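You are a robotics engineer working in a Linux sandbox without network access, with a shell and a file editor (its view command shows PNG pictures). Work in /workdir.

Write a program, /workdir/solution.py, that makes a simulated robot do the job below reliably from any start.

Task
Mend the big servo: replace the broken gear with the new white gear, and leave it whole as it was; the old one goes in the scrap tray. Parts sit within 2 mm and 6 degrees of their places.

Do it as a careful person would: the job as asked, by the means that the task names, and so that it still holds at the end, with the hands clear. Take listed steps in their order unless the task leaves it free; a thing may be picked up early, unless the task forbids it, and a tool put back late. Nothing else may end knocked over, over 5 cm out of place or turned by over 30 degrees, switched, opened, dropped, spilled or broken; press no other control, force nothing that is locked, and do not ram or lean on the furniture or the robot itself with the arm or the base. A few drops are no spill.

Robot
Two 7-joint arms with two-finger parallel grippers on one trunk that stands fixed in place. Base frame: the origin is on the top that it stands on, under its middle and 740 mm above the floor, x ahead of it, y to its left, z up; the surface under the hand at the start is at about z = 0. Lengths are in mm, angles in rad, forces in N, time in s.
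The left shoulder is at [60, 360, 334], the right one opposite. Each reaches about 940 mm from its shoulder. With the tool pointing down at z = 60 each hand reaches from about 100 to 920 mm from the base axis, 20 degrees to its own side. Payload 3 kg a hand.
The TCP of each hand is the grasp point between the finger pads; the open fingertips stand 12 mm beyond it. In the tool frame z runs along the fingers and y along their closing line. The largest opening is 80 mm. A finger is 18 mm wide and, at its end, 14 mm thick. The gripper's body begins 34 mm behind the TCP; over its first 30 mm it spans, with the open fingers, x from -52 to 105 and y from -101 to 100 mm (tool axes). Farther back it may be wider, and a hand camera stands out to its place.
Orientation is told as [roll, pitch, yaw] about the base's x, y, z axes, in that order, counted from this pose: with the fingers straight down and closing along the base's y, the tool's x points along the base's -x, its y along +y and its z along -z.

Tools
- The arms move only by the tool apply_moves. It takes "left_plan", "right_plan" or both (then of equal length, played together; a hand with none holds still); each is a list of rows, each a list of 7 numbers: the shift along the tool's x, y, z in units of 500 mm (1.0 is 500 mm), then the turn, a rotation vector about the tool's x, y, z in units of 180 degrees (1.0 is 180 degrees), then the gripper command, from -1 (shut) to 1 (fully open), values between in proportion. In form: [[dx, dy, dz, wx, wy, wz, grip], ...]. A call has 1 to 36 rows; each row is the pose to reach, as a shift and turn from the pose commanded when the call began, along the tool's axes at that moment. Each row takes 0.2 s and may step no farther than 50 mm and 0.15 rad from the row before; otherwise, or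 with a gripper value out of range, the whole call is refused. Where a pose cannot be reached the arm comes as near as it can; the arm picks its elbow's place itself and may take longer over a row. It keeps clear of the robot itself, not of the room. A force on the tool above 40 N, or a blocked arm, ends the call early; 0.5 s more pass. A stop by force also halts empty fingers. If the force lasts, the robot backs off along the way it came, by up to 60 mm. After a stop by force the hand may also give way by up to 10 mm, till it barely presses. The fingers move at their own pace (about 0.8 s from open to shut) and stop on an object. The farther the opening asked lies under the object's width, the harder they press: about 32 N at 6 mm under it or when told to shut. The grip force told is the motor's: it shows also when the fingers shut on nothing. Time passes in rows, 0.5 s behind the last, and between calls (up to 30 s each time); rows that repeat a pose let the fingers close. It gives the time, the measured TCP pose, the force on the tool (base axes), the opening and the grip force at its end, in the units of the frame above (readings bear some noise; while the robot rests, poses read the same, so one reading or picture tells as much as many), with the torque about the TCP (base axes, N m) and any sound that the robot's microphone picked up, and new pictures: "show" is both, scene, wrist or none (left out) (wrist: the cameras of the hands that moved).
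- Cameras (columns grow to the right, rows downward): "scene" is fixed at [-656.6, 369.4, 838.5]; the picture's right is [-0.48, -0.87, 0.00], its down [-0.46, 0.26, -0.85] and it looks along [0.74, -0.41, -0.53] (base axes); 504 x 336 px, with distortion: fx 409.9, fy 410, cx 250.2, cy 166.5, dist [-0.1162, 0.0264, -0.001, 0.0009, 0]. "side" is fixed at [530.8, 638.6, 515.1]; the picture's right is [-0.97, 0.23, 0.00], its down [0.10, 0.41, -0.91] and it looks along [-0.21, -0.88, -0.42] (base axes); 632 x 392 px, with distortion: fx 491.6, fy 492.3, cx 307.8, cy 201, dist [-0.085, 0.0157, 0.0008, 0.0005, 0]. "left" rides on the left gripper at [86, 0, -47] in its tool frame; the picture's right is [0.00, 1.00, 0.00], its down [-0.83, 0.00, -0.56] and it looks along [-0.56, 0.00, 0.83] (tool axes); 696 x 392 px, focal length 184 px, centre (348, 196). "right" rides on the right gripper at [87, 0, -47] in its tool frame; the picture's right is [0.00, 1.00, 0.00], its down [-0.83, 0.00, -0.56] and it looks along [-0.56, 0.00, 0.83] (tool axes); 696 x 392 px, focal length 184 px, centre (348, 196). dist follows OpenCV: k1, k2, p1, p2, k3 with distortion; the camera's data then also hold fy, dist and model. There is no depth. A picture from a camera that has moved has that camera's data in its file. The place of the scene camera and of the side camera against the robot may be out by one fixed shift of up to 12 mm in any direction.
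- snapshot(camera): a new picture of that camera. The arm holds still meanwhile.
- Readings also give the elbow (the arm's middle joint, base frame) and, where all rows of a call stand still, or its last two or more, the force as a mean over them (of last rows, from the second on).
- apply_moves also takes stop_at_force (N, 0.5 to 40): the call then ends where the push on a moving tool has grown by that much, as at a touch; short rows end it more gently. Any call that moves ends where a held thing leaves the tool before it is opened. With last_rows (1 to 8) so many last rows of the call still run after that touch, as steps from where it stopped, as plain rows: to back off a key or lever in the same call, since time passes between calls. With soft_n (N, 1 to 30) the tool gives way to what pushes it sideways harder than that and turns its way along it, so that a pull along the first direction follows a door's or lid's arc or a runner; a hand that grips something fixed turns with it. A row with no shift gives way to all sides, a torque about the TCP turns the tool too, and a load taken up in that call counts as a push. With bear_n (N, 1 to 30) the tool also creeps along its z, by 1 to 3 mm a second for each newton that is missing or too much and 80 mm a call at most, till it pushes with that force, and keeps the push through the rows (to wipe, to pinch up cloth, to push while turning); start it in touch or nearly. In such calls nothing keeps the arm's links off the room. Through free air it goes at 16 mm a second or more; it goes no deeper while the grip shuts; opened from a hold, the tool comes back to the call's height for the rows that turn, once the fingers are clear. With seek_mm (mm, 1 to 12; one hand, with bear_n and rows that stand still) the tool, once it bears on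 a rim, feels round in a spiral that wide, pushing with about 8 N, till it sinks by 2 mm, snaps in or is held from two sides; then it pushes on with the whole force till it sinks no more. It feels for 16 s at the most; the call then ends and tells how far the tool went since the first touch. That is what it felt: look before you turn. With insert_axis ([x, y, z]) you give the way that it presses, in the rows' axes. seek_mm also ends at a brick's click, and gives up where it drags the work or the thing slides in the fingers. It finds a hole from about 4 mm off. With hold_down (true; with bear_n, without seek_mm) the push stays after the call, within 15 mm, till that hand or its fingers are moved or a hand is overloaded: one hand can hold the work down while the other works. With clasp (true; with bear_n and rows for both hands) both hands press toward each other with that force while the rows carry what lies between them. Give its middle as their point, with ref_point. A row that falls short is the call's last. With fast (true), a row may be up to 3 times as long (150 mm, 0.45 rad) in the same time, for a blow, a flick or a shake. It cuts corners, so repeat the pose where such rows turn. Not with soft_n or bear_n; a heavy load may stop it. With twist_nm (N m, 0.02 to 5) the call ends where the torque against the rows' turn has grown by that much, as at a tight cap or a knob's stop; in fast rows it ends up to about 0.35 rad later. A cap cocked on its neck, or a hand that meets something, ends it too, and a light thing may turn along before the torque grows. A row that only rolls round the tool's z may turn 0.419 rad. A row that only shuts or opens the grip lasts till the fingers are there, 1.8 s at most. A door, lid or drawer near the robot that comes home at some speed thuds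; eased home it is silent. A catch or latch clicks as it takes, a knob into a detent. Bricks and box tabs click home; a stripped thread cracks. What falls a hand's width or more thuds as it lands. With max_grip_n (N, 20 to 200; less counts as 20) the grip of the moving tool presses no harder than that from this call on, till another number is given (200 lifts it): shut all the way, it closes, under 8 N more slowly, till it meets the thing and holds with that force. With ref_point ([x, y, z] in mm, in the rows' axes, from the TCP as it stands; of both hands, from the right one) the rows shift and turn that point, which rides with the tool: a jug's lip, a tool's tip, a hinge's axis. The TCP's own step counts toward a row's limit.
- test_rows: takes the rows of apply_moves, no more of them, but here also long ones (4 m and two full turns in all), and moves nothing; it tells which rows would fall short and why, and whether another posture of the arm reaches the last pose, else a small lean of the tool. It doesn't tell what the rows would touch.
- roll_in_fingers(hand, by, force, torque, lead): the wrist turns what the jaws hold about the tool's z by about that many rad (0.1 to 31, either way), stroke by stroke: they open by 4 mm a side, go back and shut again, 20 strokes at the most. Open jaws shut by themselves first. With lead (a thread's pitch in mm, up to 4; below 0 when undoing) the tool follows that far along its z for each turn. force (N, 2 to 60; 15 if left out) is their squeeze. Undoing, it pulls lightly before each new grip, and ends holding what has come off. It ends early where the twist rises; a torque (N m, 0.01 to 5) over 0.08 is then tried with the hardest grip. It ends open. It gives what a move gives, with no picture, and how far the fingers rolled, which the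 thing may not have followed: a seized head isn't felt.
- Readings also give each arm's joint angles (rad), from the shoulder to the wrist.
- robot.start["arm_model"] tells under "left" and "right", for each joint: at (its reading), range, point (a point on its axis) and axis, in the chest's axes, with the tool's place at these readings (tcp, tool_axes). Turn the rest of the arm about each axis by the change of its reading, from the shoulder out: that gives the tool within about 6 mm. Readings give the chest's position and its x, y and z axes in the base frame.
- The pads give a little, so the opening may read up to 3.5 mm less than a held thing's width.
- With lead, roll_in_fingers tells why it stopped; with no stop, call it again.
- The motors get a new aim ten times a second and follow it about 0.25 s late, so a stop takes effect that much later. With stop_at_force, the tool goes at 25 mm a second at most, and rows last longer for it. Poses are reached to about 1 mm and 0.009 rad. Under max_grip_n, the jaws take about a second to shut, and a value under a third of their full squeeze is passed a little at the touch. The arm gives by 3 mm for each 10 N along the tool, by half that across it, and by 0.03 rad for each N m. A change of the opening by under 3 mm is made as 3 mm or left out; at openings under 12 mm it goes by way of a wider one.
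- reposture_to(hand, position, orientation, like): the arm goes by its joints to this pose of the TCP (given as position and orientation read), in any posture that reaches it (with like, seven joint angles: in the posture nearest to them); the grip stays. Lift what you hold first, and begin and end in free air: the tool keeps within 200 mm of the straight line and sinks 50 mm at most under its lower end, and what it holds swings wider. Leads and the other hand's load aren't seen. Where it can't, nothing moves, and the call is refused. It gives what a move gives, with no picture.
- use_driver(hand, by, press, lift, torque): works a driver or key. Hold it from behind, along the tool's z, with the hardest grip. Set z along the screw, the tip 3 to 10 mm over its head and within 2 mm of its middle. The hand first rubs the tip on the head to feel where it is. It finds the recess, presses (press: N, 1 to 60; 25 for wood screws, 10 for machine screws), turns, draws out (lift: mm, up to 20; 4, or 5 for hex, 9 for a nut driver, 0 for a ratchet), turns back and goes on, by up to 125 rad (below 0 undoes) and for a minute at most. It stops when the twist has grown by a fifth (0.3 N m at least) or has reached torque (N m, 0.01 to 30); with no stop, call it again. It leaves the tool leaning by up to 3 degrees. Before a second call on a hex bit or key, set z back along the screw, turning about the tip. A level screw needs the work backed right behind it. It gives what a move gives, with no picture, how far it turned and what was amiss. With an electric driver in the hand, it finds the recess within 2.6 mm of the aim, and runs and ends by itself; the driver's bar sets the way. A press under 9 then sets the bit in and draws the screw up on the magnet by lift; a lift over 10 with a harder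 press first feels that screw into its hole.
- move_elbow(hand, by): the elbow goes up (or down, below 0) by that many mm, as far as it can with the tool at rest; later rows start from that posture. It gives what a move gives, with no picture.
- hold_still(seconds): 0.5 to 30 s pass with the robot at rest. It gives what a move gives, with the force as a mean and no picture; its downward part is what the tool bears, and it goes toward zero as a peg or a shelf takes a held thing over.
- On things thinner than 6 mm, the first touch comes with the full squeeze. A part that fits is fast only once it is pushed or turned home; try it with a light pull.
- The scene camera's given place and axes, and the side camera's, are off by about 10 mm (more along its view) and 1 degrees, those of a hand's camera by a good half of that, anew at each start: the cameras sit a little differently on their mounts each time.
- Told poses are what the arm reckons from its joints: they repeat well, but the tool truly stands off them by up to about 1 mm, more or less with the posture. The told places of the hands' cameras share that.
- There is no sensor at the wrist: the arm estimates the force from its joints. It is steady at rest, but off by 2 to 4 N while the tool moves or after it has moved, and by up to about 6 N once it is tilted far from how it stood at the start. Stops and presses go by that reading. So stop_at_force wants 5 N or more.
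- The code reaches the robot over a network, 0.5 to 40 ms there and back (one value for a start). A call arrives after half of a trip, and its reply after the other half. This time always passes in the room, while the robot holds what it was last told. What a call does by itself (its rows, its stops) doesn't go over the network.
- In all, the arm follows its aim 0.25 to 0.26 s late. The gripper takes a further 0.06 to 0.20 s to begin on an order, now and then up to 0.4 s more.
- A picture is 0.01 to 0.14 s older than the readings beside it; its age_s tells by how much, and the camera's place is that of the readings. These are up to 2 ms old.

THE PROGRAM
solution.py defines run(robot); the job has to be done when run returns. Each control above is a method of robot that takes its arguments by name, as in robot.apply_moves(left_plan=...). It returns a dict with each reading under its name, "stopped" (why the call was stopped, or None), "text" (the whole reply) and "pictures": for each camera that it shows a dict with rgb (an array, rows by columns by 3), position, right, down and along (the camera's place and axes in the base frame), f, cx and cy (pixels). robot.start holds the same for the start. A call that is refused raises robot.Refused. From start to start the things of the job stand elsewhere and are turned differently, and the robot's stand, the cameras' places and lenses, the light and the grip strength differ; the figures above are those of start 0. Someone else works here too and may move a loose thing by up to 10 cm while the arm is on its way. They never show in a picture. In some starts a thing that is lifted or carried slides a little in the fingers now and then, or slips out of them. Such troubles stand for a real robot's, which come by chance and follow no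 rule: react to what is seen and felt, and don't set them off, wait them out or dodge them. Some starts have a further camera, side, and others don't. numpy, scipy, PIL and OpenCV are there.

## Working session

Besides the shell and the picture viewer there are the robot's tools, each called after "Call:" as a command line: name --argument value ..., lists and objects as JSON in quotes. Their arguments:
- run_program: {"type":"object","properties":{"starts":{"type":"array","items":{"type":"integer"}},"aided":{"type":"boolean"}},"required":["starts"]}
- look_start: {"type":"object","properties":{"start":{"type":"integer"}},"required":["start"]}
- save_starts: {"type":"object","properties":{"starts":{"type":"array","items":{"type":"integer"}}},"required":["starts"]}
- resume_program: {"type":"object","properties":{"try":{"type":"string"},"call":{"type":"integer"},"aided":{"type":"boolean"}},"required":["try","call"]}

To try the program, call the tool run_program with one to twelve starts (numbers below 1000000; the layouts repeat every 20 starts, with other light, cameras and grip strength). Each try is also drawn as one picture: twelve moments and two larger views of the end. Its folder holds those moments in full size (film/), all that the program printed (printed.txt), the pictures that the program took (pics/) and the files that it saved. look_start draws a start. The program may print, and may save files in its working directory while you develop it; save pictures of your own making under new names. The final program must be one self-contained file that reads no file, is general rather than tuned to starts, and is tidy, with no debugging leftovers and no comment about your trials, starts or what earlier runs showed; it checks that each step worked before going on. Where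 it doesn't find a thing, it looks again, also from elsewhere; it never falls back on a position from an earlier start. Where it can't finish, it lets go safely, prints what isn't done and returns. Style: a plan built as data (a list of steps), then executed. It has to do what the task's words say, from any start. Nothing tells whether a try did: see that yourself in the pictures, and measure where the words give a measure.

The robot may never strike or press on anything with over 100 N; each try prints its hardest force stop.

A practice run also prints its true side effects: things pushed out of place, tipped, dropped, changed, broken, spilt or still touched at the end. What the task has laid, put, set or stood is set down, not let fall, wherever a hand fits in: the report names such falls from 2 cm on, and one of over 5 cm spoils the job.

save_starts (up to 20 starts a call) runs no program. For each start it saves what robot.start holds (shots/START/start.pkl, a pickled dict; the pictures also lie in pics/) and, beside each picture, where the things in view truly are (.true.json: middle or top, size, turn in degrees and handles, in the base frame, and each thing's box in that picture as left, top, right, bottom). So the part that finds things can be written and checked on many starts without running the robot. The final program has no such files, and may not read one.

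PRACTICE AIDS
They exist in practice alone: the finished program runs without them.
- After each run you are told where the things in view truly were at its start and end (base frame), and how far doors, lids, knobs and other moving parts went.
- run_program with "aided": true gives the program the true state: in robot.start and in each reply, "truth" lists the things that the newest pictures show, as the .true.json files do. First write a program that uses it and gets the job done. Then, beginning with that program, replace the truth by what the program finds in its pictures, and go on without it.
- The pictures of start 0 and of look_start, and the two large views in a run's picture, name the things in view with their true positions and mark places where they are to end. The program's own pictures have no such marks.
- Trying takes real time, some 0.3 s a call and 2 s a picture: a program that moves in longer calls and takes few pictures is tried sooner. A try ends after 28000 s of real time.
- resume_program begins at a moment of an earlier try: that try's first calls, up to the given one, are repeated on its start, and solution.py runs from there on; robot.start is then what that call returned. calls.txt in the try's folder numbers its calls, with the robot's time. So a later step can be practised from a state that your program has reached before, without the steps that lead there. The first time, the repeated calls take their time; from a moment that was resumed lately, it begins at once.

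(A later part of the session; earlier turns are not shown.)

```bash
cd /workdir && ls && ls old | tail -20 && wc -l src/*.py old/solution_050.py && cat dev/build.sh && tail -5 dev/topple.py
```

```text
__pycache__
dev
old
pics
runs
shots
solution.py
src
start0
v
hooks_ctx2.py
solution_050.py
src_033
src_034
src_036
src_040
src_042
src_048
src_049
src_ctx2
src_ctx3
src_ctx4
src_ctx5
    84 src/a_head.py
   272 src/b_hand.py
   267 src/c_vision.py
   220 src/d_things.py
   599 src/e_job.py
  1363 old/solution_050.py
  2805 total
#!/bin/bash
cd /workdir; cat src/[a-z]_*.py "$@" > solution.py; python3 -m py_compile solution.py && wc -l solution.py
        key('  >> upright', both(self)); builtins.print(*KEY, sep='\n'); PLAN[:] = []; raise Trouble('righted')
Job.locate = locate
for i, s in enumerate(PLAN):
    if s[1] is _take_off: PLAN[i] = (s[0], take_off, *s[2:])
COLLECT, SHORT, FAR, VARS = False, True, 170, ("EDGEWISE", "LENGTHWISE")
```

```bash
cd /workdir && diff -r old/src_049 src | head -500
```

```text
diff -r old/src_049/c_vision.py src/c_vision.py
65c65
<         return point + (place - point) * (z - point[2]) / (place[2] - point[2])
---
>         return point + (place - point) * (z - point[..., 2:]) / (place[2] - point[..., 2:])
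94a95,107
>     def sketch_scores(self, grid, solids, weights):
>         """How well the edges round each point of a level grid follow those of some solids round its middle."""
>         pitch, middle, size = grid[1, 0, 0] - grid[0, 0, 0], grid.mean((0, 1)), 40
>         sketch = np.zeros((2 * size + 1,) * 2, np.float32)
>         solids = sorted(solids, key=lambda solid: -np.linalg.norm(solid.mean(0) - self.camera()[0]))
>         for shade, solid in enumerate(solids, 1):
>             corners = (self.in_line(solid, middle[Z]) - middle)[:, 1::-1] / pitch + size
>             cv2.fillConvexPoly(sketch, cv2.convexHull(corners.round().astype(np.int32)), shade)
>         kernels = edge_directions(sketch, 0.2)
>         kernels /= np.linalg.norm(kernels, axis=0).sum()
>         return sum(cv2.filter2D(seen, -1, kernel, borderType=cv2.BORDER_CONSTANT)
>                    for seen, kernel in zip(edge_directions(self.lightness(grid, weights), 0.015), kernels))
> 
120a134,139
> 
> 
> def edge_directions(image, faint):
>     """The directions of an image's edges, doubled so that it does not matter which side is the lighter one."""
>     x, y = np.gradient(cv2.GaussianBlur(image, (0, 0), 1.0))
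>     return np.array([x * x - y * y, 2 * x * y]) / (x * x + y * y + faint ** 2)
diff -r old/src_049/d_things.py src/d_things.py
24a25,29
> # A toppled output gear rests on its rim and the tip of its shaft; swung up by RIGHTING, it falls on its foot.
> TOPPLED_TILT, TOPPLED_HEIGHT, RIGHTING = 2.04, 13.5, 1.1
> OUTPUT_SOLIDS = (rings(1.6, -0.2), rings(12.5, 0), rings(12.5, 0, 5), rings(9, 7, 13), rings(4, 13, 24),
>                  *(rings(12.7, 0, 5, count=28)[[i, i + 1, i + 28, i + 29]] for i in range(0, 28, 2)))
> 
37c42
< @dataclass(frozen=True)
---
> @dataclass(eq=False)
42a48
>     up: float = 2.0     # along the part's axis
45a52
> SWINGING, EDGEWISE, LENGTHWISE = Grip(24.5, 3.0), Grip(24.5, 3.0), Grip(24.0, 1.0, skew=math.pi / 2, up=9.7)
63a71
>     solids: tuple = ()          # what shows of it when it has toppled
73a82,85
>     def toppled(self):
>         return math.hypot(*self.pose[[TILT_X, TILT_Y]]) > math.pi / 2
> 
>     @property
75,76c87,88
<         """Whether it has fallen on the servo, where it may lie tipped."""
<         return self.pose[Z] > 40 and (self.pose != self.home).any()
---
>         """Whether it has toppled, or fallen on the servo where it may lie tipped."""
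>         return self.toppled or (self.pose[Z] > 40 and (self.pose != self.home).any())
85c97
<         Part("output gear", OUTPUT_GEAR, GREYNESS, (BEARING,), Grip(8.3, 25), 62),
---
>         Part("output gear", OUTPUT_GEAR, GREYNESS, (BEARING,), Grip(8.3, 25), 62, solids=OUTPUT_SOLIDS),
111a124,134
> def likeliest_toppled(views, part, middle):
>     """The pose close to a point that looks most like a part on its side, and its score."""
>     grid, inner, fits = grid_round(middle, 44, 0.8), np.s_[33:-33, 33:-33], []
>     for tilt in rings(TOPPLED_TILT, 0, count=30):
>         solids = [placed(solid, np.r_[middle, tilt]) for solid in part.solids]
>         scores = np.mean([view.sketch_scores(grid, solids, part.weights) for view in views], 0)
>         point, score = peak(scores[inner], grid[inner])
>         fits.append((score, np.r_[point, tilt]))
>     return max(fits, key=lambda fit: fit[0])
> 
> 
160a184,193
> def righting(part, axes):
>     """The change of a tool's lean that swings a toppled part up."""
>     return math.copysign(RIGHTING, axes[:2, X] @ axes_of(part.pose)[:2, Z])
> 
> 
> def half_righted(part, aim):
>     """The aim that lifts a toppled part's shaft till it is level, so that nothing slides off it."""
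>     return aim[0] + 3 * UP, aim[1] @ turn(y=0.45 * righting(part, aim[1]))
> 
> 
168a202,204
>         if grip is SWINGING:
>             self.lean += righting(part, hand.axes)
>             self.height = max(22, 6 - (CORNERS @ pointing(0, self.lean)[Z]).min())
diff -r old/src_049/e_job.py src/e_job.py
15a16,19
> # Grips on a toppled part, each with the tool's turn, its lean and how unwelcome it is; the later ones only move it.
> TOPPLED_GRIPS = [(SWINGING, 0, -0.25, 0), (SWINGING, math.pi, 0.7, 0), (SWINGING, 0, 0, 2),
>                  *((grip, half, lean, cost + 10 * abs(lean)) for grip, cost in ((LENGTHWISE, 30), (EDGEWISE, 60))
>                    for half in (0, math.pi) for lean in (0, *LEANS))]
260a265,281
>     def toppled_fits(self, part, point, reach):
>         """Scores and poses of a part on its side round a point, the best first."""
>         point = np.r_[point[:2], TOPPLED_HEIGHT + MAT_TOP * within(point, self.mat, MAT_SIZE)]
>         views = [view for swing in (0, 1.5)
>                  for view in self.look_down(point, self.working_yaw + swing, (95, 120, 150), (-0.22, 0.22))]
>         middles = grid_round(point, reach, 35).reshape(-1, 3) if views else []
>         return sorted((likeliest_toppled(views, part, middle) for middle in middles), key=lambda fit: -fit[0])
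> 
>     def find_toppled(self, part):
>         """Look whether a part lies on its side near where it was last. True if so; its pose is then known."""
>         for _, guess in self.toppled_fits(part, part.pose[:3], 70)[:3]:
>             for score, pose in self.toppled_fits(part, guess[:3], 0):
>                 if score > 0.27:
>                     part.pose = pose
>                     return True
>         return False
> 
268,269c289,290
<                   or self.search(part, 280, -math.pi / 2)):
<             raise Trouble(f"the {part.name} is not to be seen lying flat anywhere")
---
>                   or (part.solids and self.find_toppled(part)) or self.search(part, 280, -math.pi / 2)):
>             raise Trouble(f"the {part.name} is not to be found")
282a304,306
>             if part.toppled:
>                 return [(grip, level + half + grip.skew + skew, lean, 3 * abs(skew) + cost)
>                         for grip, half, lean, cost in TOPPLED_GRIPS for skew in (0, 0.25, -0.25)]
299c323
<             tip = placed(np.array([grip.along, 0, 2]), part.pose)
---
>             tip = placed(np.array([grip.along, 0, grip.up]), part.pose)
306c330
<             if room > 0:
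---
>             if room > 0 and not (grip is SWINGING and clearance(higher, half_righted(part, aim), grip.width) < 2):
325c349
<         if hand.rise(4, step=1.5):
---
>         if hand.move(half_righted(part, hand.aim) if grip is SWINGING else raised(hand.aim, 4), 1.5):
405c429
<                     and self.can_sink_to(aim):
---
>                     and self.room(points, aim) > 2 and self.can_sink_to(aim):
```

```bash
cd /workdir && cat src/a_head.py src/b_hand.py
```

```text
"""Mend the big servo: swap its broken gear for the new white one.

The right hand and its camera do the job; the left hand helps where the right one does not reach.
Lengths are in mm, angles in rad, forces in N. A pose is (x, y, z, tilt about x, tilt about y, yaw)
of a thing's underside; an aim is (position, axes) of a hand's tool.
"""
import contextlib
import itertools
import math
from dataclasses import dataclass

import cv2
import numpy as np
from scipy.optimize import least_squares
from scipy.spatial import cKDTree
from scipy.spatial.transform import Rotation

X, Y, Z, TILT_X, TILT_Y, YAW = range(6)
UP = np.array([0.0, 0.0, 1.0])


class Trouble(Exception):
    """A step cannot be finished."""


class Setback(Trouble):
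    """A step went wrong, but may be tried again."""


# ---------------------------------------------------------------- geometry

def turn(x=0.0, y=0.0, z=0.0):
    return Rotation.from_rotvec([x, y, z]).as_matrix()


def wrap(angle):
    return (angle + math.pi) % (2 * math.pi) - math.pi


def level_pose(x, y, z=0.0, yaw=0.0):
    return np.array([x, y, z, 0.0, 0.0, yaw])


def axes_of(pose):
    return turn(pose[TILT_X], pose[TILT_Y]) @ turn(z=pose[YAW])


def placed(points, pose):
    return points @ axes_of(pose).T + pose[:3]


def within(points, pose, size):
    """Which points lie over a rectangle."""
    return (np.abs((points - pose[:3]) @ axes_of(pose))[..., :2] < np.array(size) / 2).all(-1)


def rings(radius, *heights, count=48):
    angle = np.linspace(0, 2 * math.pi, count, endpoint=False)
    return np.vstack([np.c_[radius * np.cos(angle), radius * np.sin(angle), np.full(count, z)] for z in heights])


def lattice(xs, ys, *zs):
    return np.stack(np.meshgrid(xs, ys, zs, indexing="ij"), -1).reshape(-1, 3).astype(float)


def slab(length, width, height, pitch=6.0):
    return lattice(*(np.linspace(-side / 2, side / 2, math.ceil(side / pitch) + 1) for side in (length, width)), height)


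def frame(length, width, height):
    points = slab(length, width, height, 4.0)
    return points[(np.abs(points[:, 0]) > length / 2 - 1) | (np.abs(points[:, 1]) > width / 2 - 1)]


def rounded(length, width, radius, height):
    x, y = length / 2 - radius, width / 2 - radius
    return np.vstack([rings(radius, 0, count=16) + corner for corner in lattice((-x, x), (-y, y), height)])


def grid_round(point, reach, pitch):
    span = np.arange(-reach, reach + pitch / 2, pitch)
    return lattice(span, span, 0).reshape(len(span), len(span), 3) + point


# ---------------------------------------------------------------- the hands

TOOL_DOWN = np.diag([-1.0, 1.0, -1.0])
FINGERTIP = 12.0                            # beyond the tool's point
CAMERA = np.array([87.0, 0.0, -47.0])       # in the tool's axes
CORNERS = np.vstack([lattice((-52, 52), (-101, 101), -34), lattice(105, (-35, 35), -34)])   # of the gripper's body
WIDEST, GRIP_FORCE = 80.0, 40
WRIST_HEIGHT = 207.0                        # behind the tool's point
NEAREST, FARTHEST = 270.0, 770.0            # of the wrist from the shoulder
SIDE_ROOM, FRONT_ROOM = 145.0, 605.0        # how far an arm may stand out beside and ahead of its shoulder
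REST = np.array([480.0, 0.0, 120.0])        # of the tool from the shoulder
MEETING = np.array([305.0, 0.0, 220.0])     # where one hand passes a part to the other
BALL = 55.0                                 # radius of the balls that stand for the elbow and the wrist
ROOM = 10.0                                 # kept round a hand on its way


def pointing(yaw, lean=0.0):
    """Tool axes that close across the given yaw; a lean above 0 lifts the camera's side."""
    return turn(z=yaw) @ turn(y=lean) @ TOOL_DOWN


def yaw_of(axes):
    return math.atan2(-axes[0, 1], axes[1, 1])


def raised(aim, by):
    return aim[0] + by * UP, aim[1]


def backed(aim, by):
    return aim[0] - by * aim[1][:, Z], aim[1]


def top_of(aims):
    return max(position[Z] for position, _ in aims)


class Arm:
    """The joints and links of one arm, after the robot's own model of them."""

    def __init__(self, model, chest):
        self.zero, self.limits = np.array(model["at"]), np.array(model["range"])
        self.points, self.hinges = np.array(model["point"]) + chest, np.array(model["axis"])
        self.tool = np.array(model["tcp"]) + chest, np.array(model["tool_axes"]).T

    def skeleton(self, joints):
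        """A point on the axis of each joint, these axes, and the tool's aim."""
        place, axes, points, hinges = np.zeros(3), np.eye(3), [], []
        spins = Rotation.from_rotvec(self.hinges * (joints - self.zero)[:, None]).as_matrix()
        for spin, point, hinge in zip(spins, self.points, self.hinges):
            points.append(place + axes @ point)
            hinges.append(axes @ hinge)
            place, axes = place + axes @ (point - spin @ point), axes @ spin
        return np.array(points), np.array(hinges), (place + axes @ self.tool[0], axes @ self.tool[1])

    def follow(self, joints, aims, swivel=True):
        """The joint angles at each aim, each time with the least change; the upper arm may be kept from swivelling."""
        for position, axes in aims:
            for _ in range(6):
                points, hinges, tool = self.skeleton(joints)
                miss = np.r_[(position - tool[0]) / 1000, Rotation.from_matrix(axes @ tool[1].T).as_rotvec()]
                if np.linalg.norm(miss) < 0.002:
                    break
                rates = np.c_[np.cross(hinges, tool[0] - points) / 1000, hinges].T * [1, 1, swivel, 1, 1, 1, 1]
                joints = joints + rates.T @ np.linalg.solve(rates @ rates.T + 1e-3 * np.eye(6), miss)
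            yield joints

    def to_upright(self, joints, aim):
        """The postures, a short step apart, that bring the elbow into the arm's plane while the tool stays."""
        count = round(abs(joints[2]) / 0.25 + 0.3)
        step = joints[2] / max(count, 1) * np.array([1, 0, -1, 0, 0, 0, 0])
        postures = [joints]
        for _ in range(count):
            postures += self.follow(postures[-1] + step, [aim], swivel=False)
        return postures

    def at_ease(self, joints, points=()):
        """Whether a posture is nearly upright, off the joints' stops, not about to flip the wrist over, and clear of
        the walls and of some points."""
        (shoulder, _, _, elbow, _, wrist, _), hinges, (position, axes) = self.skeleton(joints)
        balls = np.array([elbow + 57 * hinges[3], elbow - 57 * hinges[3], (elbow + 2 * wrist) / 3,
                          wrist, wrist - 60 * hinges[5]])
        outward = np.array([1, np.sign(shoulder[Y]), 0])
        outline = np.vstack([balls + BALL * outward, position + CORNERS @ axes.T])
        return abs(joints[2]) < 0.7 and ((joints[:, None] - self.limits) * [1, -1] > 0.02).all() \
            and (abs(joints[4]) < 1.4 or joints[5] > 0.4) \
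            and (((outline - shoulder) * outward)[:, :2] < [FRONT_ROOM, SIDE_ROOM]).all() \
            and np.linalg.norm(balls[:, None] - np.reshape(points, (-1, 3)), axis=-1).min(initial=1000) > BALL + ROOM


class Hand:
    """One arm with its gripper and its camera."""

    def __init__(self, robot, side):
        self.robot, self.side, self.reply = robot, side, robot.start
        self.outward = 1 if side == "left" else -1
        self.arm = Arm(robot.start["arm_model"][side], robot.start["chest position"])
        self.shoulder = self.arm.points[0, :2]
        self.resting = self.arm.points[0] + REST, pointing(0)
        self.hanging = MEETING, pointing(-self.outward)
        self.facing = MEETING, turn(x=-self.outward * math.pi / 2) @ pointing(-math.pi / 4)     # jaws crosswise
        self.opening = min(WIDEST, self.width)
        self.aim = self.position, self.axes
        self.mount = np.zeros(6)    # shift and turn of the camera from its told place
        self.heard = ""

    @property
    def position(self):
        return np.array(self.reply[self.side + "_position"], float)

    @property
    def axes(self):
        return Rotation.from_euler("xyz", self.reply[self.side + "_orientation"]).as_matrix() @ TOOL_DOWN

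    @property
    def joints(self):
        return np.array(self.reply[self.side + "_joint angles"], float)

    @property
    def force(self):
        return np.array(self.reply[self.side + "_contact_force"], float)

    @property
    def width(self):
        return self.reply[self.side + "_gripper_width"]

    def polar(self, position, axes):
        """Radius and bearing from the shoulder, height, and the wrist's turn from the middle of its range."""
        x, y = position[:2] - self.shoulder
        bearing = math.atan2(y, x)
        return np.array([math.hypot(x, y), bearing, position[2],
                         wrap(yaw_of(axes) - bearing + self.outward * math.pi / 4)])

    def across(self, pose):
        """The yaw at which the hand closes across a thing with its wrist most at ease."""
        return min(pose[YAW] + np.array([0, math.pi]), key=lambda yaw: abs(self.polar(pose[:3], pointing(yaw))[3]))

    def leeway(self, point):
        """How far a point lies inside the area that the wrist can work over."""
        x, y = point[:2] - self.shoulder
        radius = math.hypot(x, y)
        return min(radius - NEAREST, FARTHEST - radius, FRONT_ROOM - 90 - x, SIDE_ROOM - 110 - self.outward * y)

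    def comfortable(self, aim):
        """A quick judgement of whether the arm can work at an aim."""
        wrist = backed(aim, WRIST_HEIGHT)[0]
        return self.leeway(wrist) > 0 and abs(self.polar(wrist, aim[1])[3]) < 2.75

    def drawn_in(self, aim):
        """The aim at the same bearing that takes least room: near the shoulder, with the narrow side outward."""
        bearing = self.polar(*aim)[1]
        inner = self.shoulder + (NEAREST + 40) * np.array([math.cos(bearing), math.sin(bearing)])
        return np.r_[inner, aim[0][Z]], turn(z=wrap(2 * (bearing - yaw_of(aim[1]))) / 2) @ aim[1]

    def path(self, start, goal, step):
        """Aims on the way to the goal: round the shoulder, and never past the wrist's stop."""
        first = self.polar(*start)
        change = self.polar(*goal) - first
        spin = change[1] + change[3]
        tip = Rotation.from_matrix(turn(z=-spin) @ goal[1] @ start[1].T).as_rotvec()
        length = math.hypot(change[0], change[2], change[1] * (first[0] + max(change[0], 0)))
        count = max(1, math.ceil(length / step), math.ceil((abs(spin) + np.linalg.norm(tip)) / 0.13))
        aims = []
        for share in np.arange(1, count + 1) / count:
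            radius, bearing, z, _ = first + share * change
            position = np.r_[self.shoulder + radius * np.array([math.cos(bearing), math.sin(bearing)]), z]
            aims.append((position, turn(z=share * spin) @ turn(*share * tip) @ start[1]))
        return aims

    def rows(self, aims):
        position, axes = self.aim
        rows, last = [], np.zeros(3)
        for place, facing in aims:
            spin = Rotation.from_matrix(axes.T @ facing).as_rotvec()
            if np.linalg.norm(spin - last) > math.pi:    # past half a turn
                spin *= 1 - 2 * math.pi / np.linalg.norm(spin)
            rows.append(np.r_[(place - position) @ axes / 500, spin / math.pi, 2 * self.opening / WIDEST - 1].tolist())
            last = spin
        return {self.side + "_plan": rows}

    def reaches(self, aims, points):
        """Whether the arm can pass through some aims, clear of some points and of the robot itself."""
        aims = aims[::-1][::math.ceil(len(aims) / 34)][::-1]
        postures = self.arm.follow(self.arm.to_upright(self.joints, self.aim)[-1], [self.aim, *aims], swivel=False)
        eases = [self.arm.at_ease(joints, points) for joints in postures]
        try:
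            return eases[-1] and eases == sorted(eases) \
                and "every row is in reach" in self.robot.test_rows(**self.rows(aims))["text"]
        except self.robot.Refused:
            return False

    def play(self, aims, **limits):
        self.reply = self.robot.apply_moves(**self.rows(aims), **limits)
        self.heard += self.reply["text"]
        arrived = not self.reply["stopped"] and "out of reach" not in self.reply["text"] \
            and np.linalg.norm(aims[-1][0] - self.position) < 14
        self.aim = aims[-1] if arrived else (self.position, self.axes)
        return arrived

    def easy_stretch(self, aims):
        """How many of the aims the arm passes before its elbow has drifted too far."""
        return len(list(itertools.takewhile(self.arm.at_ease, self.arm.follow(self.joints, aims))))

    def raise_elbow(self):
        position, axes = self.aim
        orientation = Rotation.from_matrix(axes @ TOOL_DOWN).as_euler("xyz")
        with contextlib.suppress(self.robot.Refused):
            for joints in self.arm.to_upright(self.joints, self.aim)[1:]:
                self.reply = self.robot.reposture_to(hand=self.side, position=position.tolist(),
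                                                     orientation=orientation.tolist(), like=joints.tolist())

    def travel(self, aims):
        """Pass through some aims. False if the arm was stopped or fell short."""
        while aims:
            if not self.easy_stretch(aims[:1]):
                self.raise_elbow()
            count = max(1, self.easy_stretch(aims[:16]))
            if not self.play(aims[:count]):
                return False
            aims = aims[count:]
        return True

    def tip_to(self, goal):
        """Go straight to an aim at which the tool is tipped quite differently."""
        position, axes = self.aim
        spin = Rotation.from_matrix(goal[1] @ axes.T).as_rotvec()
        return self.travel([(position + share * (goal[0] - position), turn(*share * spin) @ axes)
                            for share in np.arange(1, 31) / 30])

    def move(self, goal, step, **limits):
        aims = self.path(self.aim, goal, step)
        return all(self.play(aims[first:first + 22], **limits) for first in range(0, len(aims), 22))

    def rise(self, by, step=12.0):
        return self.move(raised(self.aim, by), step)

    def settle(self, goal):
        """Go to an aim close by in free air, and make up for what the joints stick."""
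        arrived = self.move((self.aim[0] + goal[0] - self.position, goal[1] @ self.axes.T @ self.aim[1]), 3.0)
        for _ in range(4):
            miss = goal[0] - self.position
            if not arrived or (np.abs(miss[:2]).max() < 0.2 and abs(miss[2]) < 0.4):
                break
            arrived = self.move((self.aim[0] + 0.8 * miss, self.aim[1]), 3.0)
        return arrived

    def lower(self, z):
        """Let the tool down in short steps until it is at z or something bears it; gives the height left."""
        sag, lag = self.position[Z] - self.aim[0][Z], 0.0
        while self.aim[0][Z] + sag > z + 0.1 or lag > 1.4:
            moved = self.rise(-1.0 if lag > 1 else max(-2.1, z - sag - self.aim[0][Z]), step=0.71)
            height = self.position[Z]
            lag = height - self.aim[0][Z] - sag
            if not moved or lag > 2.4:
                self.rise(lag)
                return height - z
        return 0.0

    def relax(self):
        """Stop pushing on what is held."""
        self.move((self.position, self.axes), 3.0)

    def set_jaws(self, opening):
        opening = min(opening, WIDEST)
        if opening != self.opening:
            self.opening = opening
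            self.play([self.aim] * 3, max_grip_n=GRIP_FORCE)

    def look(self):
        return View(self.robot.snapshot(camera=self.side)["pictures"][self.side], self)
```

```bash
cd /workdir && cat src/c_vision.py src/d_things.py
```

```text
# ---------------------------------------------------------------- seeing

COMPASS = rings(1.0, 0)[:, :2]


def balanced(rgb):
    """The picture with the colour of its largest plain area, the table, made grey."""
    pixels = rgb[::6, ::6].reshape(-1, 3).astype(float)
    pixels = pixels[pixels.sum(1) > 90]
    shares = pixels / pixels.sum(1, keepdims=True)
    cast = np.median(shares, 0)
    for spread in (0.03, 0.015):
        cast = shares[np.abs(shares - cast).max(1) < spread].mean(0)
    return np.maximum(rgb / (3 * cast), 1).astype(np.float32)


@dataclass(frozen=True)
class Tint:
    hue: float          # degrees
    spread: float
    saturation: float   # the least that counts

    def strength(self, rgb, zoom=1):
        """How strongly each pixel shows the colour; 0 where it does not."""
        smooth = cv2.GaussianBlur(rgb, (0, 0), 0.4 * zoom)
        hue, saturation, value = cv2.split(cv2.cvtColor(smooth + 1, cv2.COLOR_RGB2HSV))
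        match = np.clip(2 - 2 * np.abs((hue - self.hue + 180) % 360 - 180) / self.spread, 0, 1)
        return np.where(saturation * match > self.saturation, saturation * value * match, 0).astype(np.float32)


RED, ORANGE = Tint(-8, 22, 0.2), Tint(20, 12, 0.4)


@dataclass(frozen=True)
class Mark:
    """Round edges about a part's pin hole."""
    height: float
    radii: tuple        # below 0 where the inside is the darker side
    blur: float
    clear: float = 0.9  # how much of these edges shows in a good view


class View:
    """A picture of a hand's camera, with what is needed to relate it to the room."""

    def __init__(self, picture, hand):
        self.rgb, self.hand = balanced(picture["rgb"]), hand
        self.told_place = np.array(picture["position"], float)
        self.told_axes = np.array([picture["right"], picture["down"], picture["along"]], float).T
        self.focal, self.centre = picture["f"], np.array([picture["cx"], picture["cy"]], float)
        self.size = np.array(self.rgb.shape[1::-1])

    def camera(self):
        mount = self.hand.mount
        return self.told_place + self.told_axes @ mount[:3], self.told_axes @ turn(*mount[3:])

    def project(self, points):
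        place, axes = self.camera()
        seen = (points - place) @ axes
        return self.centre + self.focal * seen[..., :2] / np.maximum(seen[..., 2:], 1e-3)

    def in_line(self, point, z):
        """The point at height z that lies in line with the given one."""
        place = self.camera()[0]
        return point + (place - point) * (z - point[..., 2:]) / (place[2] - point[..., 2:])

    def sample(self, points):
        """The colours at a grid of points; black outside the picture."""
        pixels = self.project(points).astype(np.float32)
        return cv2.remap(self.rgb, pixels[..., 0], pixels[..., 1], cv2.INTER_LINEAR)

    def lightness(self, points, weights):
        return np.log((self.sample(points) @ weights).clip(0) + 25)

    def mark_scores(self, grid, mark, weights):
        """How well, up to about 1, the edges round each point of a level grid follow a mark."""
        pitch = grid[1, 0, 0] - grid[0, 0, 0]
        blur = mark.blur / pitch
        shown = cv2.erode((self.sample(grid).min(-1) > 0).astype(np.uint8), np.ones((2 * round(2 * blur) + 3,) * 2))
        slopes = np.array(np.gradient(cv2.GaussianBlur(self.lightness(grid, weights), (0, 0), blur), pitch))
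        slopes *= shown / (np.linalg.norm(slopes, axis=0) + 0.025)
        size = math.ceil(np.abs(mark.radii).max() / pitch + 2 * blur)
        offsets = np.mgrid[-size:size + 1, -size:size + 1]
        distance = np.linalg.norm(offsets, axis=0)
        bands = [np.sign(radius) * np.exp(-((distance - abs(radius) / pitch) / blur) ** 2) for radius in mark.radii]
        kernels = -offsets / distance.clip(1) * np.mean([band / abs(band.sum()) for band in bands], 0) / mark.clear
        return sum(cv2.filter2D(slope, -1, kernel, borderType=cv2.BORDER_CONSTANT)
                   for slope, kernel in zip(slopes, kernels))

    def find_mark(self, mark, weights, near, reach):
        """The middle of a mark within reach of a point, and its score."""
        grid = grid_round(near, reach + np.abs(mark.radii).max() + 3, 0.25)
        return peak(self.mark_scores(grid, mark, weights) * (np.linalg.norm(grid - near, axis=-1) < reach), grid)

    def sketch_scores(self, grid, solids, weights):
        """How well the edges round each point of a level grid follow those of some solids round its middle."""
        pitch, middle, size = grid[1, 0, 0] - grid[0, 0, 0], grid.mean((0, 1)), 40
        sketch = np.zeros((2 * size + 1,) * 2, np.float32)
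        solids = sorted(solids, key=lambda solid: -np.linalg.norm(solid.mean(0) - self.camera()[0]))
        for shade, solid in enumerate(solids, 1):
            corners = (self.in_line(solid, middle[Z]) - middle)[:, 1::-1] / pitch + size
            cv2.fillConvexPoly(sketch, cv2.convexHull(corners.round().astype(np.int32)), shade)
        kernels = edge_directions(sketch, 0.2)
        kernels /= np.linalg.norm(kernels, axis=0).sum()
        return sum(cv2.filter2D(seen, -1, kernel, borderType=cv2.BORDER_CONSTANT)
                   for seen, kernel in zip(edge_directions(self.lightness(grid, weights), 0.015), kernels))

    def outline(self, points, tint, slack):
        """How far the patch of a colour near these points extends in each direction; NaN where it is cut off."""
        expected = self.project(points)
        low = np.clip(expected.min(0) - slack, 0, self.size).astype(int)
        high = np.clip(expected.max(0) + slack, 0, self.size).astype(int)
        if (high - low).min() < 8:
            return None
        zoom = 3
        crop = cv2.resize(self.rgb[low[1]:high[1], low[0]:high[0]], None, fx=zoom, fy=zoom,
                          interpolation=cv2.INTER_CUBIC)
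        strength = tint.strength(crop, zoom)
        mask = strength > 0.45 * cv2.dilate(strength, np.ones((4 * zoom + 1,) * 2))
        mask = cv2.morphologyEx(mask.astype(np.uint8), cv2.MORPH_OPEN, np.ones((2 * zoom - 1,) * 2))
        edges = cv2.findContours(mask, cv2.RETR_EXTERNAL, cv2.CHAIN_APPROX_NONE)[0]
        area = cv2.contourArea(cv2.convexHull(expected.astype(np.float32))) * zoom ** 2
        edges = [(edge[:, 0] + 0.5) / zoom - 0.5 + low for edge in edges if cv2.contourArea(edge) > 0.3 * area]
        if not edges:
            return None
        edge = min(edges, key=lambda e: np.linalg.norm(e.mean(0) - expected.mean(0)))
        extent = edge @ COMPASS.T
        farthest = edge[extent.argmax(0)]
        whole = (farthest > low + 1).all(1) & (farthest < high - 2).all(1)
        return np.where(whole, extent.max(0), np.nan) if whole.mean() > 0.4 else None

    def misfit(self, points, outline):
        return ((self.project(points) @ COMPASS.T).max(0) - outline)[~np.isnan(outline)]


def edge_directions(image, faint):
    """The directions of an image's edges, doubled so that it does not matter which side is the lighter one."""
    x, y = np.gradient(cv2.GaussianBlur(image, (0, 0), 1.0))
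    return np.array([x * x - y * y, 2 * x * y]) / (x * x + y * y + faint ** 2)


def peak(scores, grid):
    """Where on a grid the scores are highest, to a fraction of its pitch, and how high."""
    i, j = np.unravel_index(scores.argmax(), scores.shape)
    near = np.s_[max(i - 3, 0):i + 4, max(j - 3, 0):j + 4]
    weights = np.exp(25 * (scores[near] / max(scores[i, j], 1e-6) - 1).clip(-5))
    return np.average(grid[near], (0, 1), weights), scores[i, j]


def crossing(views, points):
    """Where the lines of sight through some points meet, and by how much they miss."""
    rows, targets = [0.01 * np.eye(3)], [0.01 * points[0]]
    for view, point in zip(views, points):
        sight = point - view.camera()[0]
        rows.append(np.eye(3) - np.outer(sight, sight) / (sight @ sight))
        targets.append(rows[-1] @ point)
    point, miss, *_ = np.linalg.lstsq(np.vstack(rows), np.concatenate(targets), rcond=None)
    return point, math.sqrt(miss.sum())


def sightings(views, shape, pose, tint, slack):
    """The views that show a patch of this colour near a shape, each with its outline."""
    found = [(view, view.outline(placed(shape, pose), tint, slack)) for view in views]
    return [(view, outline) for view, outline in found if outline is not None]


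def fit_pose(seen, shape, guess, free):
    """The pose in which a shape fills the sighted outlines best, and the pixels that are left over."""
    pose = guess.copy()

    def misfit(values):
        pose[list(free)] = values[1:]
        points = placed(shape, pose)
        return np.concatenate([view.misfit(points, outline) + values[0] for view, outline in seen]
                              + [values[:1]])

    best = least_squares(misfit, np.r_[0.0, guess[list(free)]], loss="soft_l1", f_scale=0.4, x_scale="jac").x
    return pose, float(np.abs(misfit(best)).mean())


def fit_mount(hand, seen, shape, guess):
    """Set the camera's mount so that all sightings agree on one upright shape; gives its pose and the misfit."""
    pose = guess.copy()

    def misfit(values):
        hand.mount, pose[:2] = values[:6], values[6:8]
        points = placed(shape, pose)
        leash = values[:6] / [15, 15, 25, 0.015, 0.015, 0.015]
        return np.concatenate([view.misfit(points, outline) + values[8] for view, outline in seen]
                              + [leash, values[8:]])

    best = least_squares(misfit, np.r_[hand.mount, guess[:2], 0.0], loss="soft_l1", f_scale=0.4, x_scale="jac").x
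    return pose, float(np.abs(misfit(best)).mean())


CELL = 2.0
TABLE = lattice(np.arange(20, 640, CELL), np.arange(-480, 440, CELL), 0).reshape(310, 460, 3)


def patches(mask, least, most):
    """The patches of a mask over TABLE that have a fitting area, largest first, each as its points."""
    _, labels, stats, _ = cv2.connectedComponentsWithStats(mask.astype(np.uint8))
    areas = stats[:, cv2.CC_STAT_AREA] * CELL ** 2
    order = [i for i in np.argsort(-areas) if i > 0 and least < areas[i] < most]
    return [TABLE[labels == i] for i in order]


def box_round(points):
    """The level pose of the smallest rectangle round some points, its x along the longer side."""
    (x, y), (a, b), angle = cv2.minAreaRect(points[:, :2].astype(np.float32))
    return level_pose(x, y, yaw=math.radians(angle if a > b else angle + 90))


def mean_over(views, feature, z=0.0):
    """A feature of the colours at height z over TABLE, averaged over the views, less its usual value."""
    colours = [view.sample(TABLE + z * UP) for view in views]
    shown = [cv2.erode((c.sum(-1) > 0).astype(np.uint8), np.ones((3, 3))) for c in colours]
    total, count = sum(feature(c) * s for c, s in zip(colours, shown)), sum(shown)
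    mean = total / np.maximum(count, 1)
    return np.where(count > 0, mean - np.median(mean[count > 0]), 0).astype(np.float32)


def find_edges(image, depth, yaws, least):
    """The level pose at which a figure's edges step up most in an image over TABLE, or None.

    depth(x, y) tells how far a point lies inside the figure."""
    offsets = grid_round(np.zeros(3), 220, CELL)[..., :2]
    best_score, best = least, None
    for yaw in yaws:
        inside = depth(*np.moveaxis(offsets @ turn(z=yaw)[:2, :2], -1, 0))
        kernel = inside * np.exp(-(inside / 4) ** 2)
        kernel = np.where(kernel > 0, kernel / kernel.clip(min=0).sum(), -kernel / kernel.clip(max=0).sum())
        scores = cv2.filter2D(image, -1, kernel, borderType=cv2.BORDER_CONSTANT)
        point, score = peak(scores[30:-30], TABLE[30:-30])
        if score > best_score:
            best_score, best = score, level_pose(*point, yaw=yaw)
    return best


def bare_reach(views):
    """How far plain, empty table extends round each point of TABLE."""
    reaches = []
    for view in views:
        colours = view.sample(TABLE)
        light = cv2.GaussianBlur(np.log(colours + 15), (0, 0), 1.5)
        plain = (np.linalg.norm(np.gradient(light, axis=(0, 1)), axis=0).max(-1) < 0.04) \
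            & (np.ptp(light, axis=-1) < 0.16) & (colours.min(-1) > 0)
        reaches.append(CELL * cv2.distanceTransform(plain.astype(np.uint8), cv2.DIST_L2, 3))
    return np.max(reaches, 0)


def find_leaflet(views):
    """The foot of the leaning leaflet, x pointing away: a long step from the table to the paper."""
    light = mean_over(views, lambda rgb: np.log(rgb.mean(-1) + 10))
    return find_edges(light, lambda x, y: np.where(np.abs(y) < LEAFLET_WIDTH / 2, x, 0),
                      np.radians(np.arange(-40, 41, 1.0)), 0.15)


def find_mat(views):
    def greenness(rgb):
        return np.clip((rgb @ [-0.5, 1, -0.5]) / (rgb.mean(-1) + 10), -0.02, 0.1)

    return find_edges(mean_over(views, greenness, MAT_TOP),
                      lambda x, y: np.minimum(MAT_SIZE[0] / 2 - np.abs(x), MAT_SIZE[1] / 2 - np.abs(y)),
                      np.radians(np.arange(-90, 90, 1.5)), 0.03)


# ---------------------------------------------------------------- the things

PIN_TOP, SHAFT_TOP, MIDDLE_PIN = 70.5, 86.0, 19.0
LEAFLET_WIDTH, LEAFLET_HEIGHT = 420.0, 265.0
MAT_SIZE, MAT_TOP = (160.0, 150.0), 6.0
TRAY_FLOOR_SIZE, TRAY_FLOOR = (88.0, 68.0), 4.0
CLUTTER_HEIGHT = 32.0   # allowed for other things that lie on the table

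# Shapes, as points. The servo and its parts are reckoned from their pin holes, x toward the servo's far end.
TO_MIDDLE = np.array([17.0, 0.0, 0.0])
DISC = rings(17, 4, 10)
GEAR = np.vstack([rings(12.8, 0, 4, count=24), rings(6, 10, count=12)])
OUTPUT_GEAR = np.vstack([rings(12.8, 0, 5, count=24), rings(9, 11, count=12), rings(4, 24, count=8)])
COVER = np.vstack([slab(64, 32, 29), slab(84, 28, 3)]) + TO_MIDDLE
CASE = np.vstack([np.vstack([slab(122, 64, 10), slab(88, 36, 28), slab(64, 32, 48)]) + TO_MIDDLE,
                  GEAR + [MIDDLE_PIN, 0, 48], lattice((0, MIDDLE_PIN), 0, PIN_TOP)])
TRAY = np.vstack([rounded(100, 80, 8, 20), rounded(92, 72, 6, 0)])
TRAY_WALL = np.vstack([frame(100, 80, 20), frame(90, 70, 12)])
MAT = np.vstack([frame(*MAT_SIZE, MAT_TOP)] + [np.vstack([rings(7, 14, count=16), 19 * UP]) + post
                                               for post in lattice((-56.5, 0, 56.5), (-50, 0, 50), 0)])
LEAFLET = np.array([[x, y, np.interp(x, (0, 130, 150, 205), (0, LEAFLET_HEIGHT + 3, LEAFLET_HEIGHT + 3, 0))]
                    for x in np.arange(0, 206, 5) for y in np.linspace(-0.52, 0.52, 32) * LEAFLET_WIDTH])
ROBOT = np.vstack([rings(70, 50, count=24)] + [rings(95, 50, count=24) + [45, y, 0] for y in (-360, 360)])

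# A toppled output gear rests on its rim and the tip of its shaft; swung up by RIGHTING, it falls on its foot.
TOPPLED_TILT, TOPPLED_HEIGHT, RIGHTING = 2.04, 13.5, 1.1
OUTPUT_SOLIDS = (rings(1.6, -0.2), rings(12.5, 0), rings(12.5, 0, 5), rings(9, 7, 13), rings(4, 13, 24),
                 *(rings(12.7, 0, 5, count=28)[[i, i + 1, i + 28, i + 29]] for i in range(0, 28, 2)))

# Weights of red, green and blue that make a part stand out.
GREYNESS, WHITENESS, COOLNESS, WARMTH, REDNESS, BLUENESS = np.array(
    [[0.33, 0.34, 0.33], [0, 0.3, 0.7], [-0.5, 0.5, 1], [1, 0.3, -0.6], [1, -1.6, 0.6], [-1.5, 0, 1.5]])
RIM, SMEARED_RIM, PIN_HOLE = Mark(3, (12.8,), 0.9), Mark(3, (13,), 0.6), Mark(10, (-1.9,), 0.5)
BEARING = Mark(11, (-5.5, 6.6, -7.8, 9), 0.4, 0.46)

# Light and dark points that tell how a part is turned.
DISC_HOLES = np.vstack([rings(radius, 10, count=8) for radius in (10.5, 14)])
DISC_PATTERN = DISC_HOLES @ turn(z=math.pi / 8), DISC_HOLES
COVER_PATTERN = tuple(lattice(np.arange(10, 46, 1.5), np.outer((-1, 1), ys), 29) for ys in ((14, 15.3), (16.7, 18)))


@dataclass(eq=False)
class Grip:
    width: float        # between the jaws
    height: float       # of the tool's point over the underside
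    along: float = 0.0
    skew: float = 0.0   # from across the part
    up: float = 2.0     # along the part's axis


PINION, WHEEL, UPTURNED_WHEEL = Grip(10.5, 17.1), Grip(24.5, 10.0), Grip(24.5, 14.0)
SWINGING, EDGEWISE, LENGTHWISE = Grip(24.5, 3.0), Grip(24.5, 3.0), Grip(24.0, 1.0, skew=math.pi / 2, up=9.7)
COVER_GRIPS = Grip(31.4, 24, 17), Grip(31.4, 24, -3), Grip(31.4, 24, 37), Grip(63.4, 28, 17, math.pi / 2)


@dataclass(eq=False)
class Part:
    name: str
    shape: np.ndarray
    weights: np.ndarray
    marks: tuple            # the wide one first, the exact one last
    grip: Grip
    seat: float             # height of its underside on the servo
    entry: float = PIN_TOP  # height of its underside at which it meets its pin or shaft
    pin: float = 0.0        # along the servo
    snaps: bool = False
    other_grips: tuple = () # for where the usual one has no room
    boxy: bool = False      # can only be held square to its sides
    pattern: tuple = None
    underside: tuple = None     # marks that show only when it lies upside down
    solids: tuple = ()          # what shows of it when it has toppled
    seated: bool = True
    upturned: bool = False
    home: np.ndarray = None
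    pose: np.ndarray = None

    @property
    def tilted(self):
        return self.pose[[TILT_X, TILT_Y]].any()

    @property
    def toppled(self):
        return math.hypot(*self.pose[[TILT_X, TILT_Y]]) > math.pi / 2

    @property
    def askew(self):
        """Whether it has toppled, or fallen on the servo where it may lie tipped."""
        return self.toppled or (self.pose[Z] > 40 and (self.pose != self.home).any())


def make_parts():
    return {part.name: part for part in (
        Part("disc", DISC, REDNESS, (Mark(7, (17,), 0.9), Mark(10, (-1.2,), 0.5)), Grip(33, 14), 79, SHAFT_TOP,
             snaps=True, pattern=DISC_PATTERN, underside=(Mark(3, (17,), 0.9), Mark(10, (-4.1, 7), 0.4))),
        Part("cover", COVER, BLUENESS, (Mark(29, (-5.4,), 0.7),), COVER_GRIPS[0], 48, SHAFT_TOP,
             snaps=True, other_grips=COVER_GRIPS[1:], boxy=True, pattern=COVER_PATTERN),
        Part("output gear", OUTPUT_GEAR, GREYNESS, (BEARING,), Grip(8.3, 25), 62, solids=OUTPUT_SOLIDS),
        Part("brass gear", GEAR, WARMTH, (RIM, PIN_HOLE), PINION, 57.5, pin=MIDDLE_PIN),
        Part("broken gear", GEAR, COOLNESS, (SMEARED_RIM, PIN_HOLE), PINION, 53),
        Part("white gear", GEAR, WHITENESS, (RIM, PIN_HOLE), PINION, 53, seated=False))}


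def heading(views, part, pose):
    """The yaw at which a part's pattern shows best; of those that look alike, the one nearest to the pose's."""
    span = 180 if part.boxy else 22.5
    yaws = pose[YAW] + np.radians(np.arange(-span, span, 0.5))
    light, dark = (np.array([points @ turn(z=yaw).T for yaw in yaws]) + pose[:3] for points in part.pattern)
    contrast = sum((view.lightness(light, part.weights) - view.lightness(dark, part.weights)).mean(1) for view in views)
    return peak(contrast[:, None], yaws[:, None, None])[0][0]


def likeliest(view, part, middle, reach, ruled_out):
    """The level pose round a point, and at its height, that looks most like a part, and its score."""
    grid = grid_round(middle, reach, 0.6)
    scores = [view.mark_scores(grid + mark.height * UP, mark, part.weights) for mark in part.marks]
    scores = np.mean(scores[:1] + [cv2.dilate(score, np.ones((11, 11))) for score in scores[1:]], 0)
    top = part.marks[-1].height
    for point in ruled_out:
        scores[np.linalg.norm(grid + top * UP - view.in_line(point, middle[Z] + top), axis=-1) < 8] = 0
    point, score = peak(scores, grid)
    return score, level_pose(*point, yaw=part.pose[YAW])


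def likeliest_toppled(views, part, middle):
    """The pose close to a point that looks most like a part on its side, and its score."""
    grid, inner, fits = grid_round(middle, 44, 0.8), np.s_[33:-33, 33:-33], []
    for tilt in rings(TOPPLED_TILT, 0, count=30):
        solids = [placed(solid, np.r_[middle, tilt]) for solid in part.solids]
        scores = np.mean([view.sketch_scores(grid, solids, part.weights) for view in views], 0)
        point, score = peak(scores[inner], grid[inner])
        fits.append((score, np.r_[point, tilt]))
    return max(fits, key=lambda fit: fit[0])


def middles_of(views, marks, weights, guess):
    """The middle of each mark, from close views; none if one of them does not show near the guess."""
    near, reach, middles = [guess[:3] + marks[0].height * UP] * len(views), 10.0, []
    for mark in marks:
        tries = [[view.find_mark(mark, weights, view.in_line(point, guess[Z] + mark.height + lift), reach)
                  for view, point in zip(views, near)] for lift in (0, 7, -7)]
        found = max(tries, key=lambda found: min(score for _, score in found))
        near, reach = [point for point, _ in found], 7.0
        middle, miss = crossing(views, near)
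        if min(score for _, score in found) < 0.55 or miss > 1.5:
            return []
        middles.append(middle)
    return middles


def measure(views, part, guess):
    """The pose of a part from close views and whether it lies upside down, or None if it is not near the guess."""
    underside = middles_of(views, part.underside, part.weights, guess) if part.underside else []
    middles = underside or middles_of(views, part.marks, part.weights, guess)
    if not middles or middles[-1][Z] < part.marks[-1].height - 6:
        return None
    pose, upturned = level_pose(0, 0, yaw=guess[YAW]), bool(underside)
    if part.grip is PINION:
        x, y, z = (middles[1] - middles[0]) / (PIN_HOLE.height - RIM.height)
        upturned = z < 0.5
        if math.hypot(x, y) > 0.17 and not upturned:
            pose[[TILT_X, TILT_Y]] = -y, x
    pose[:3] = middles[-1] - axes_of(pose)[:, 2] * part.marks[-1].height
    if part.pattern:
        pose[YAW] = heading(views, part, pose)
    return pose, upturned


def clearance(points, aim, opening, hold=None):
    """The least distance between some points and the hand, with what it holds and all that lies behind it."""
    jaw = opening / 2
    blocks = [(-9, 9, jaw, jaw + 14, FINGERTIP), (-12, 12, jaw, jaw + 28, -8),
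              (-52, 52, -101, 101, -34), (0, 105, -35, 35, -34)]
    if hold is not None:
        blocks.append(hold.block)
    x, y, z = ((points - aim[0]) @ aim[1]).T
    y = np.abs(y)
    least = 1000.0
    for back, front, inner, outer, end in blocks:
        gaps = np.array([np.maximum(back - x, x - front), np.maximum(inner - y, y - outer), z - end])
        least = np.min(np.linalg.norm(gaps.clip(min=0), axis=0) + gaps.max(0).clip(max=0), initial=least)
    return least


def righting(part, axes):
    """The change of a tool's lean that swings a toppled part up."""
    return math.copysign(RIGHTING, axes[:2, X] @ axes_of(part.pose)[:2, Z])


def half_righted(part, aim):
    """The aim that lifts a toppled part's shaft till it is level, so that nothing slides off it."""
    return aim[0] + 3 * UP, aim[1] @ turn(y=0.45 * righting(part, aim[1]))


class Hold:
    """How a part sits between the jaws; a tilted one comes level when it is set down."""

    def __init__(self, part, grip, hand):
        self.part, self.grip = part, grip
        self.early = 0.0    # by how much it met something too soon when it was last let down
        self.lean, self.height = math.asin(hand.aim[1][Z, X]), hand.position[Z] - part.pose[Z] + 10 * part.askew
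        self.makeshift = grip is not part.grip or part.upturned or part.askew or abs(self.lean) > 0.1   # to move it
        if grip is SWINGING:
            self.lean += righting(part, hand.axes)
            self.height = max(22, 6 - (CORNERS @ pointing(0, self.lean)[Z]).min())
        yaw, quarter = part.pose[YAW] - yaw_of(hand.axes), math.pi / 2
        self.axes = pointing(0, self.lean).T @ turn(z=round(yaw / quarter) * quarter if part.boxy else yaw)
        self.offset = (part.pose[:3] - hand.position) @ hand.axes
        self.offset[Y] = -grip.along * self.axes[Y, X]
        x, y, _ = np.abs(part.shape @ self.axes.T + self.offset).max(0)
        self.block = -x, x, -y, y, self.offset[Z] + (6 if self.makeshift else 0)

    def aim_for(self, pose):
        axes = axes_of(pose) @ self.axes.T
        return pose[:3] - axes @ self.offset, axes

    def pose_at(self, aim):
        x, y, _ = aim[1] @ self.axes[:, 0]
        return level_pose(*aim[0] + aim[1] @ self.offset, yaw=math.atan2(y, x))
```

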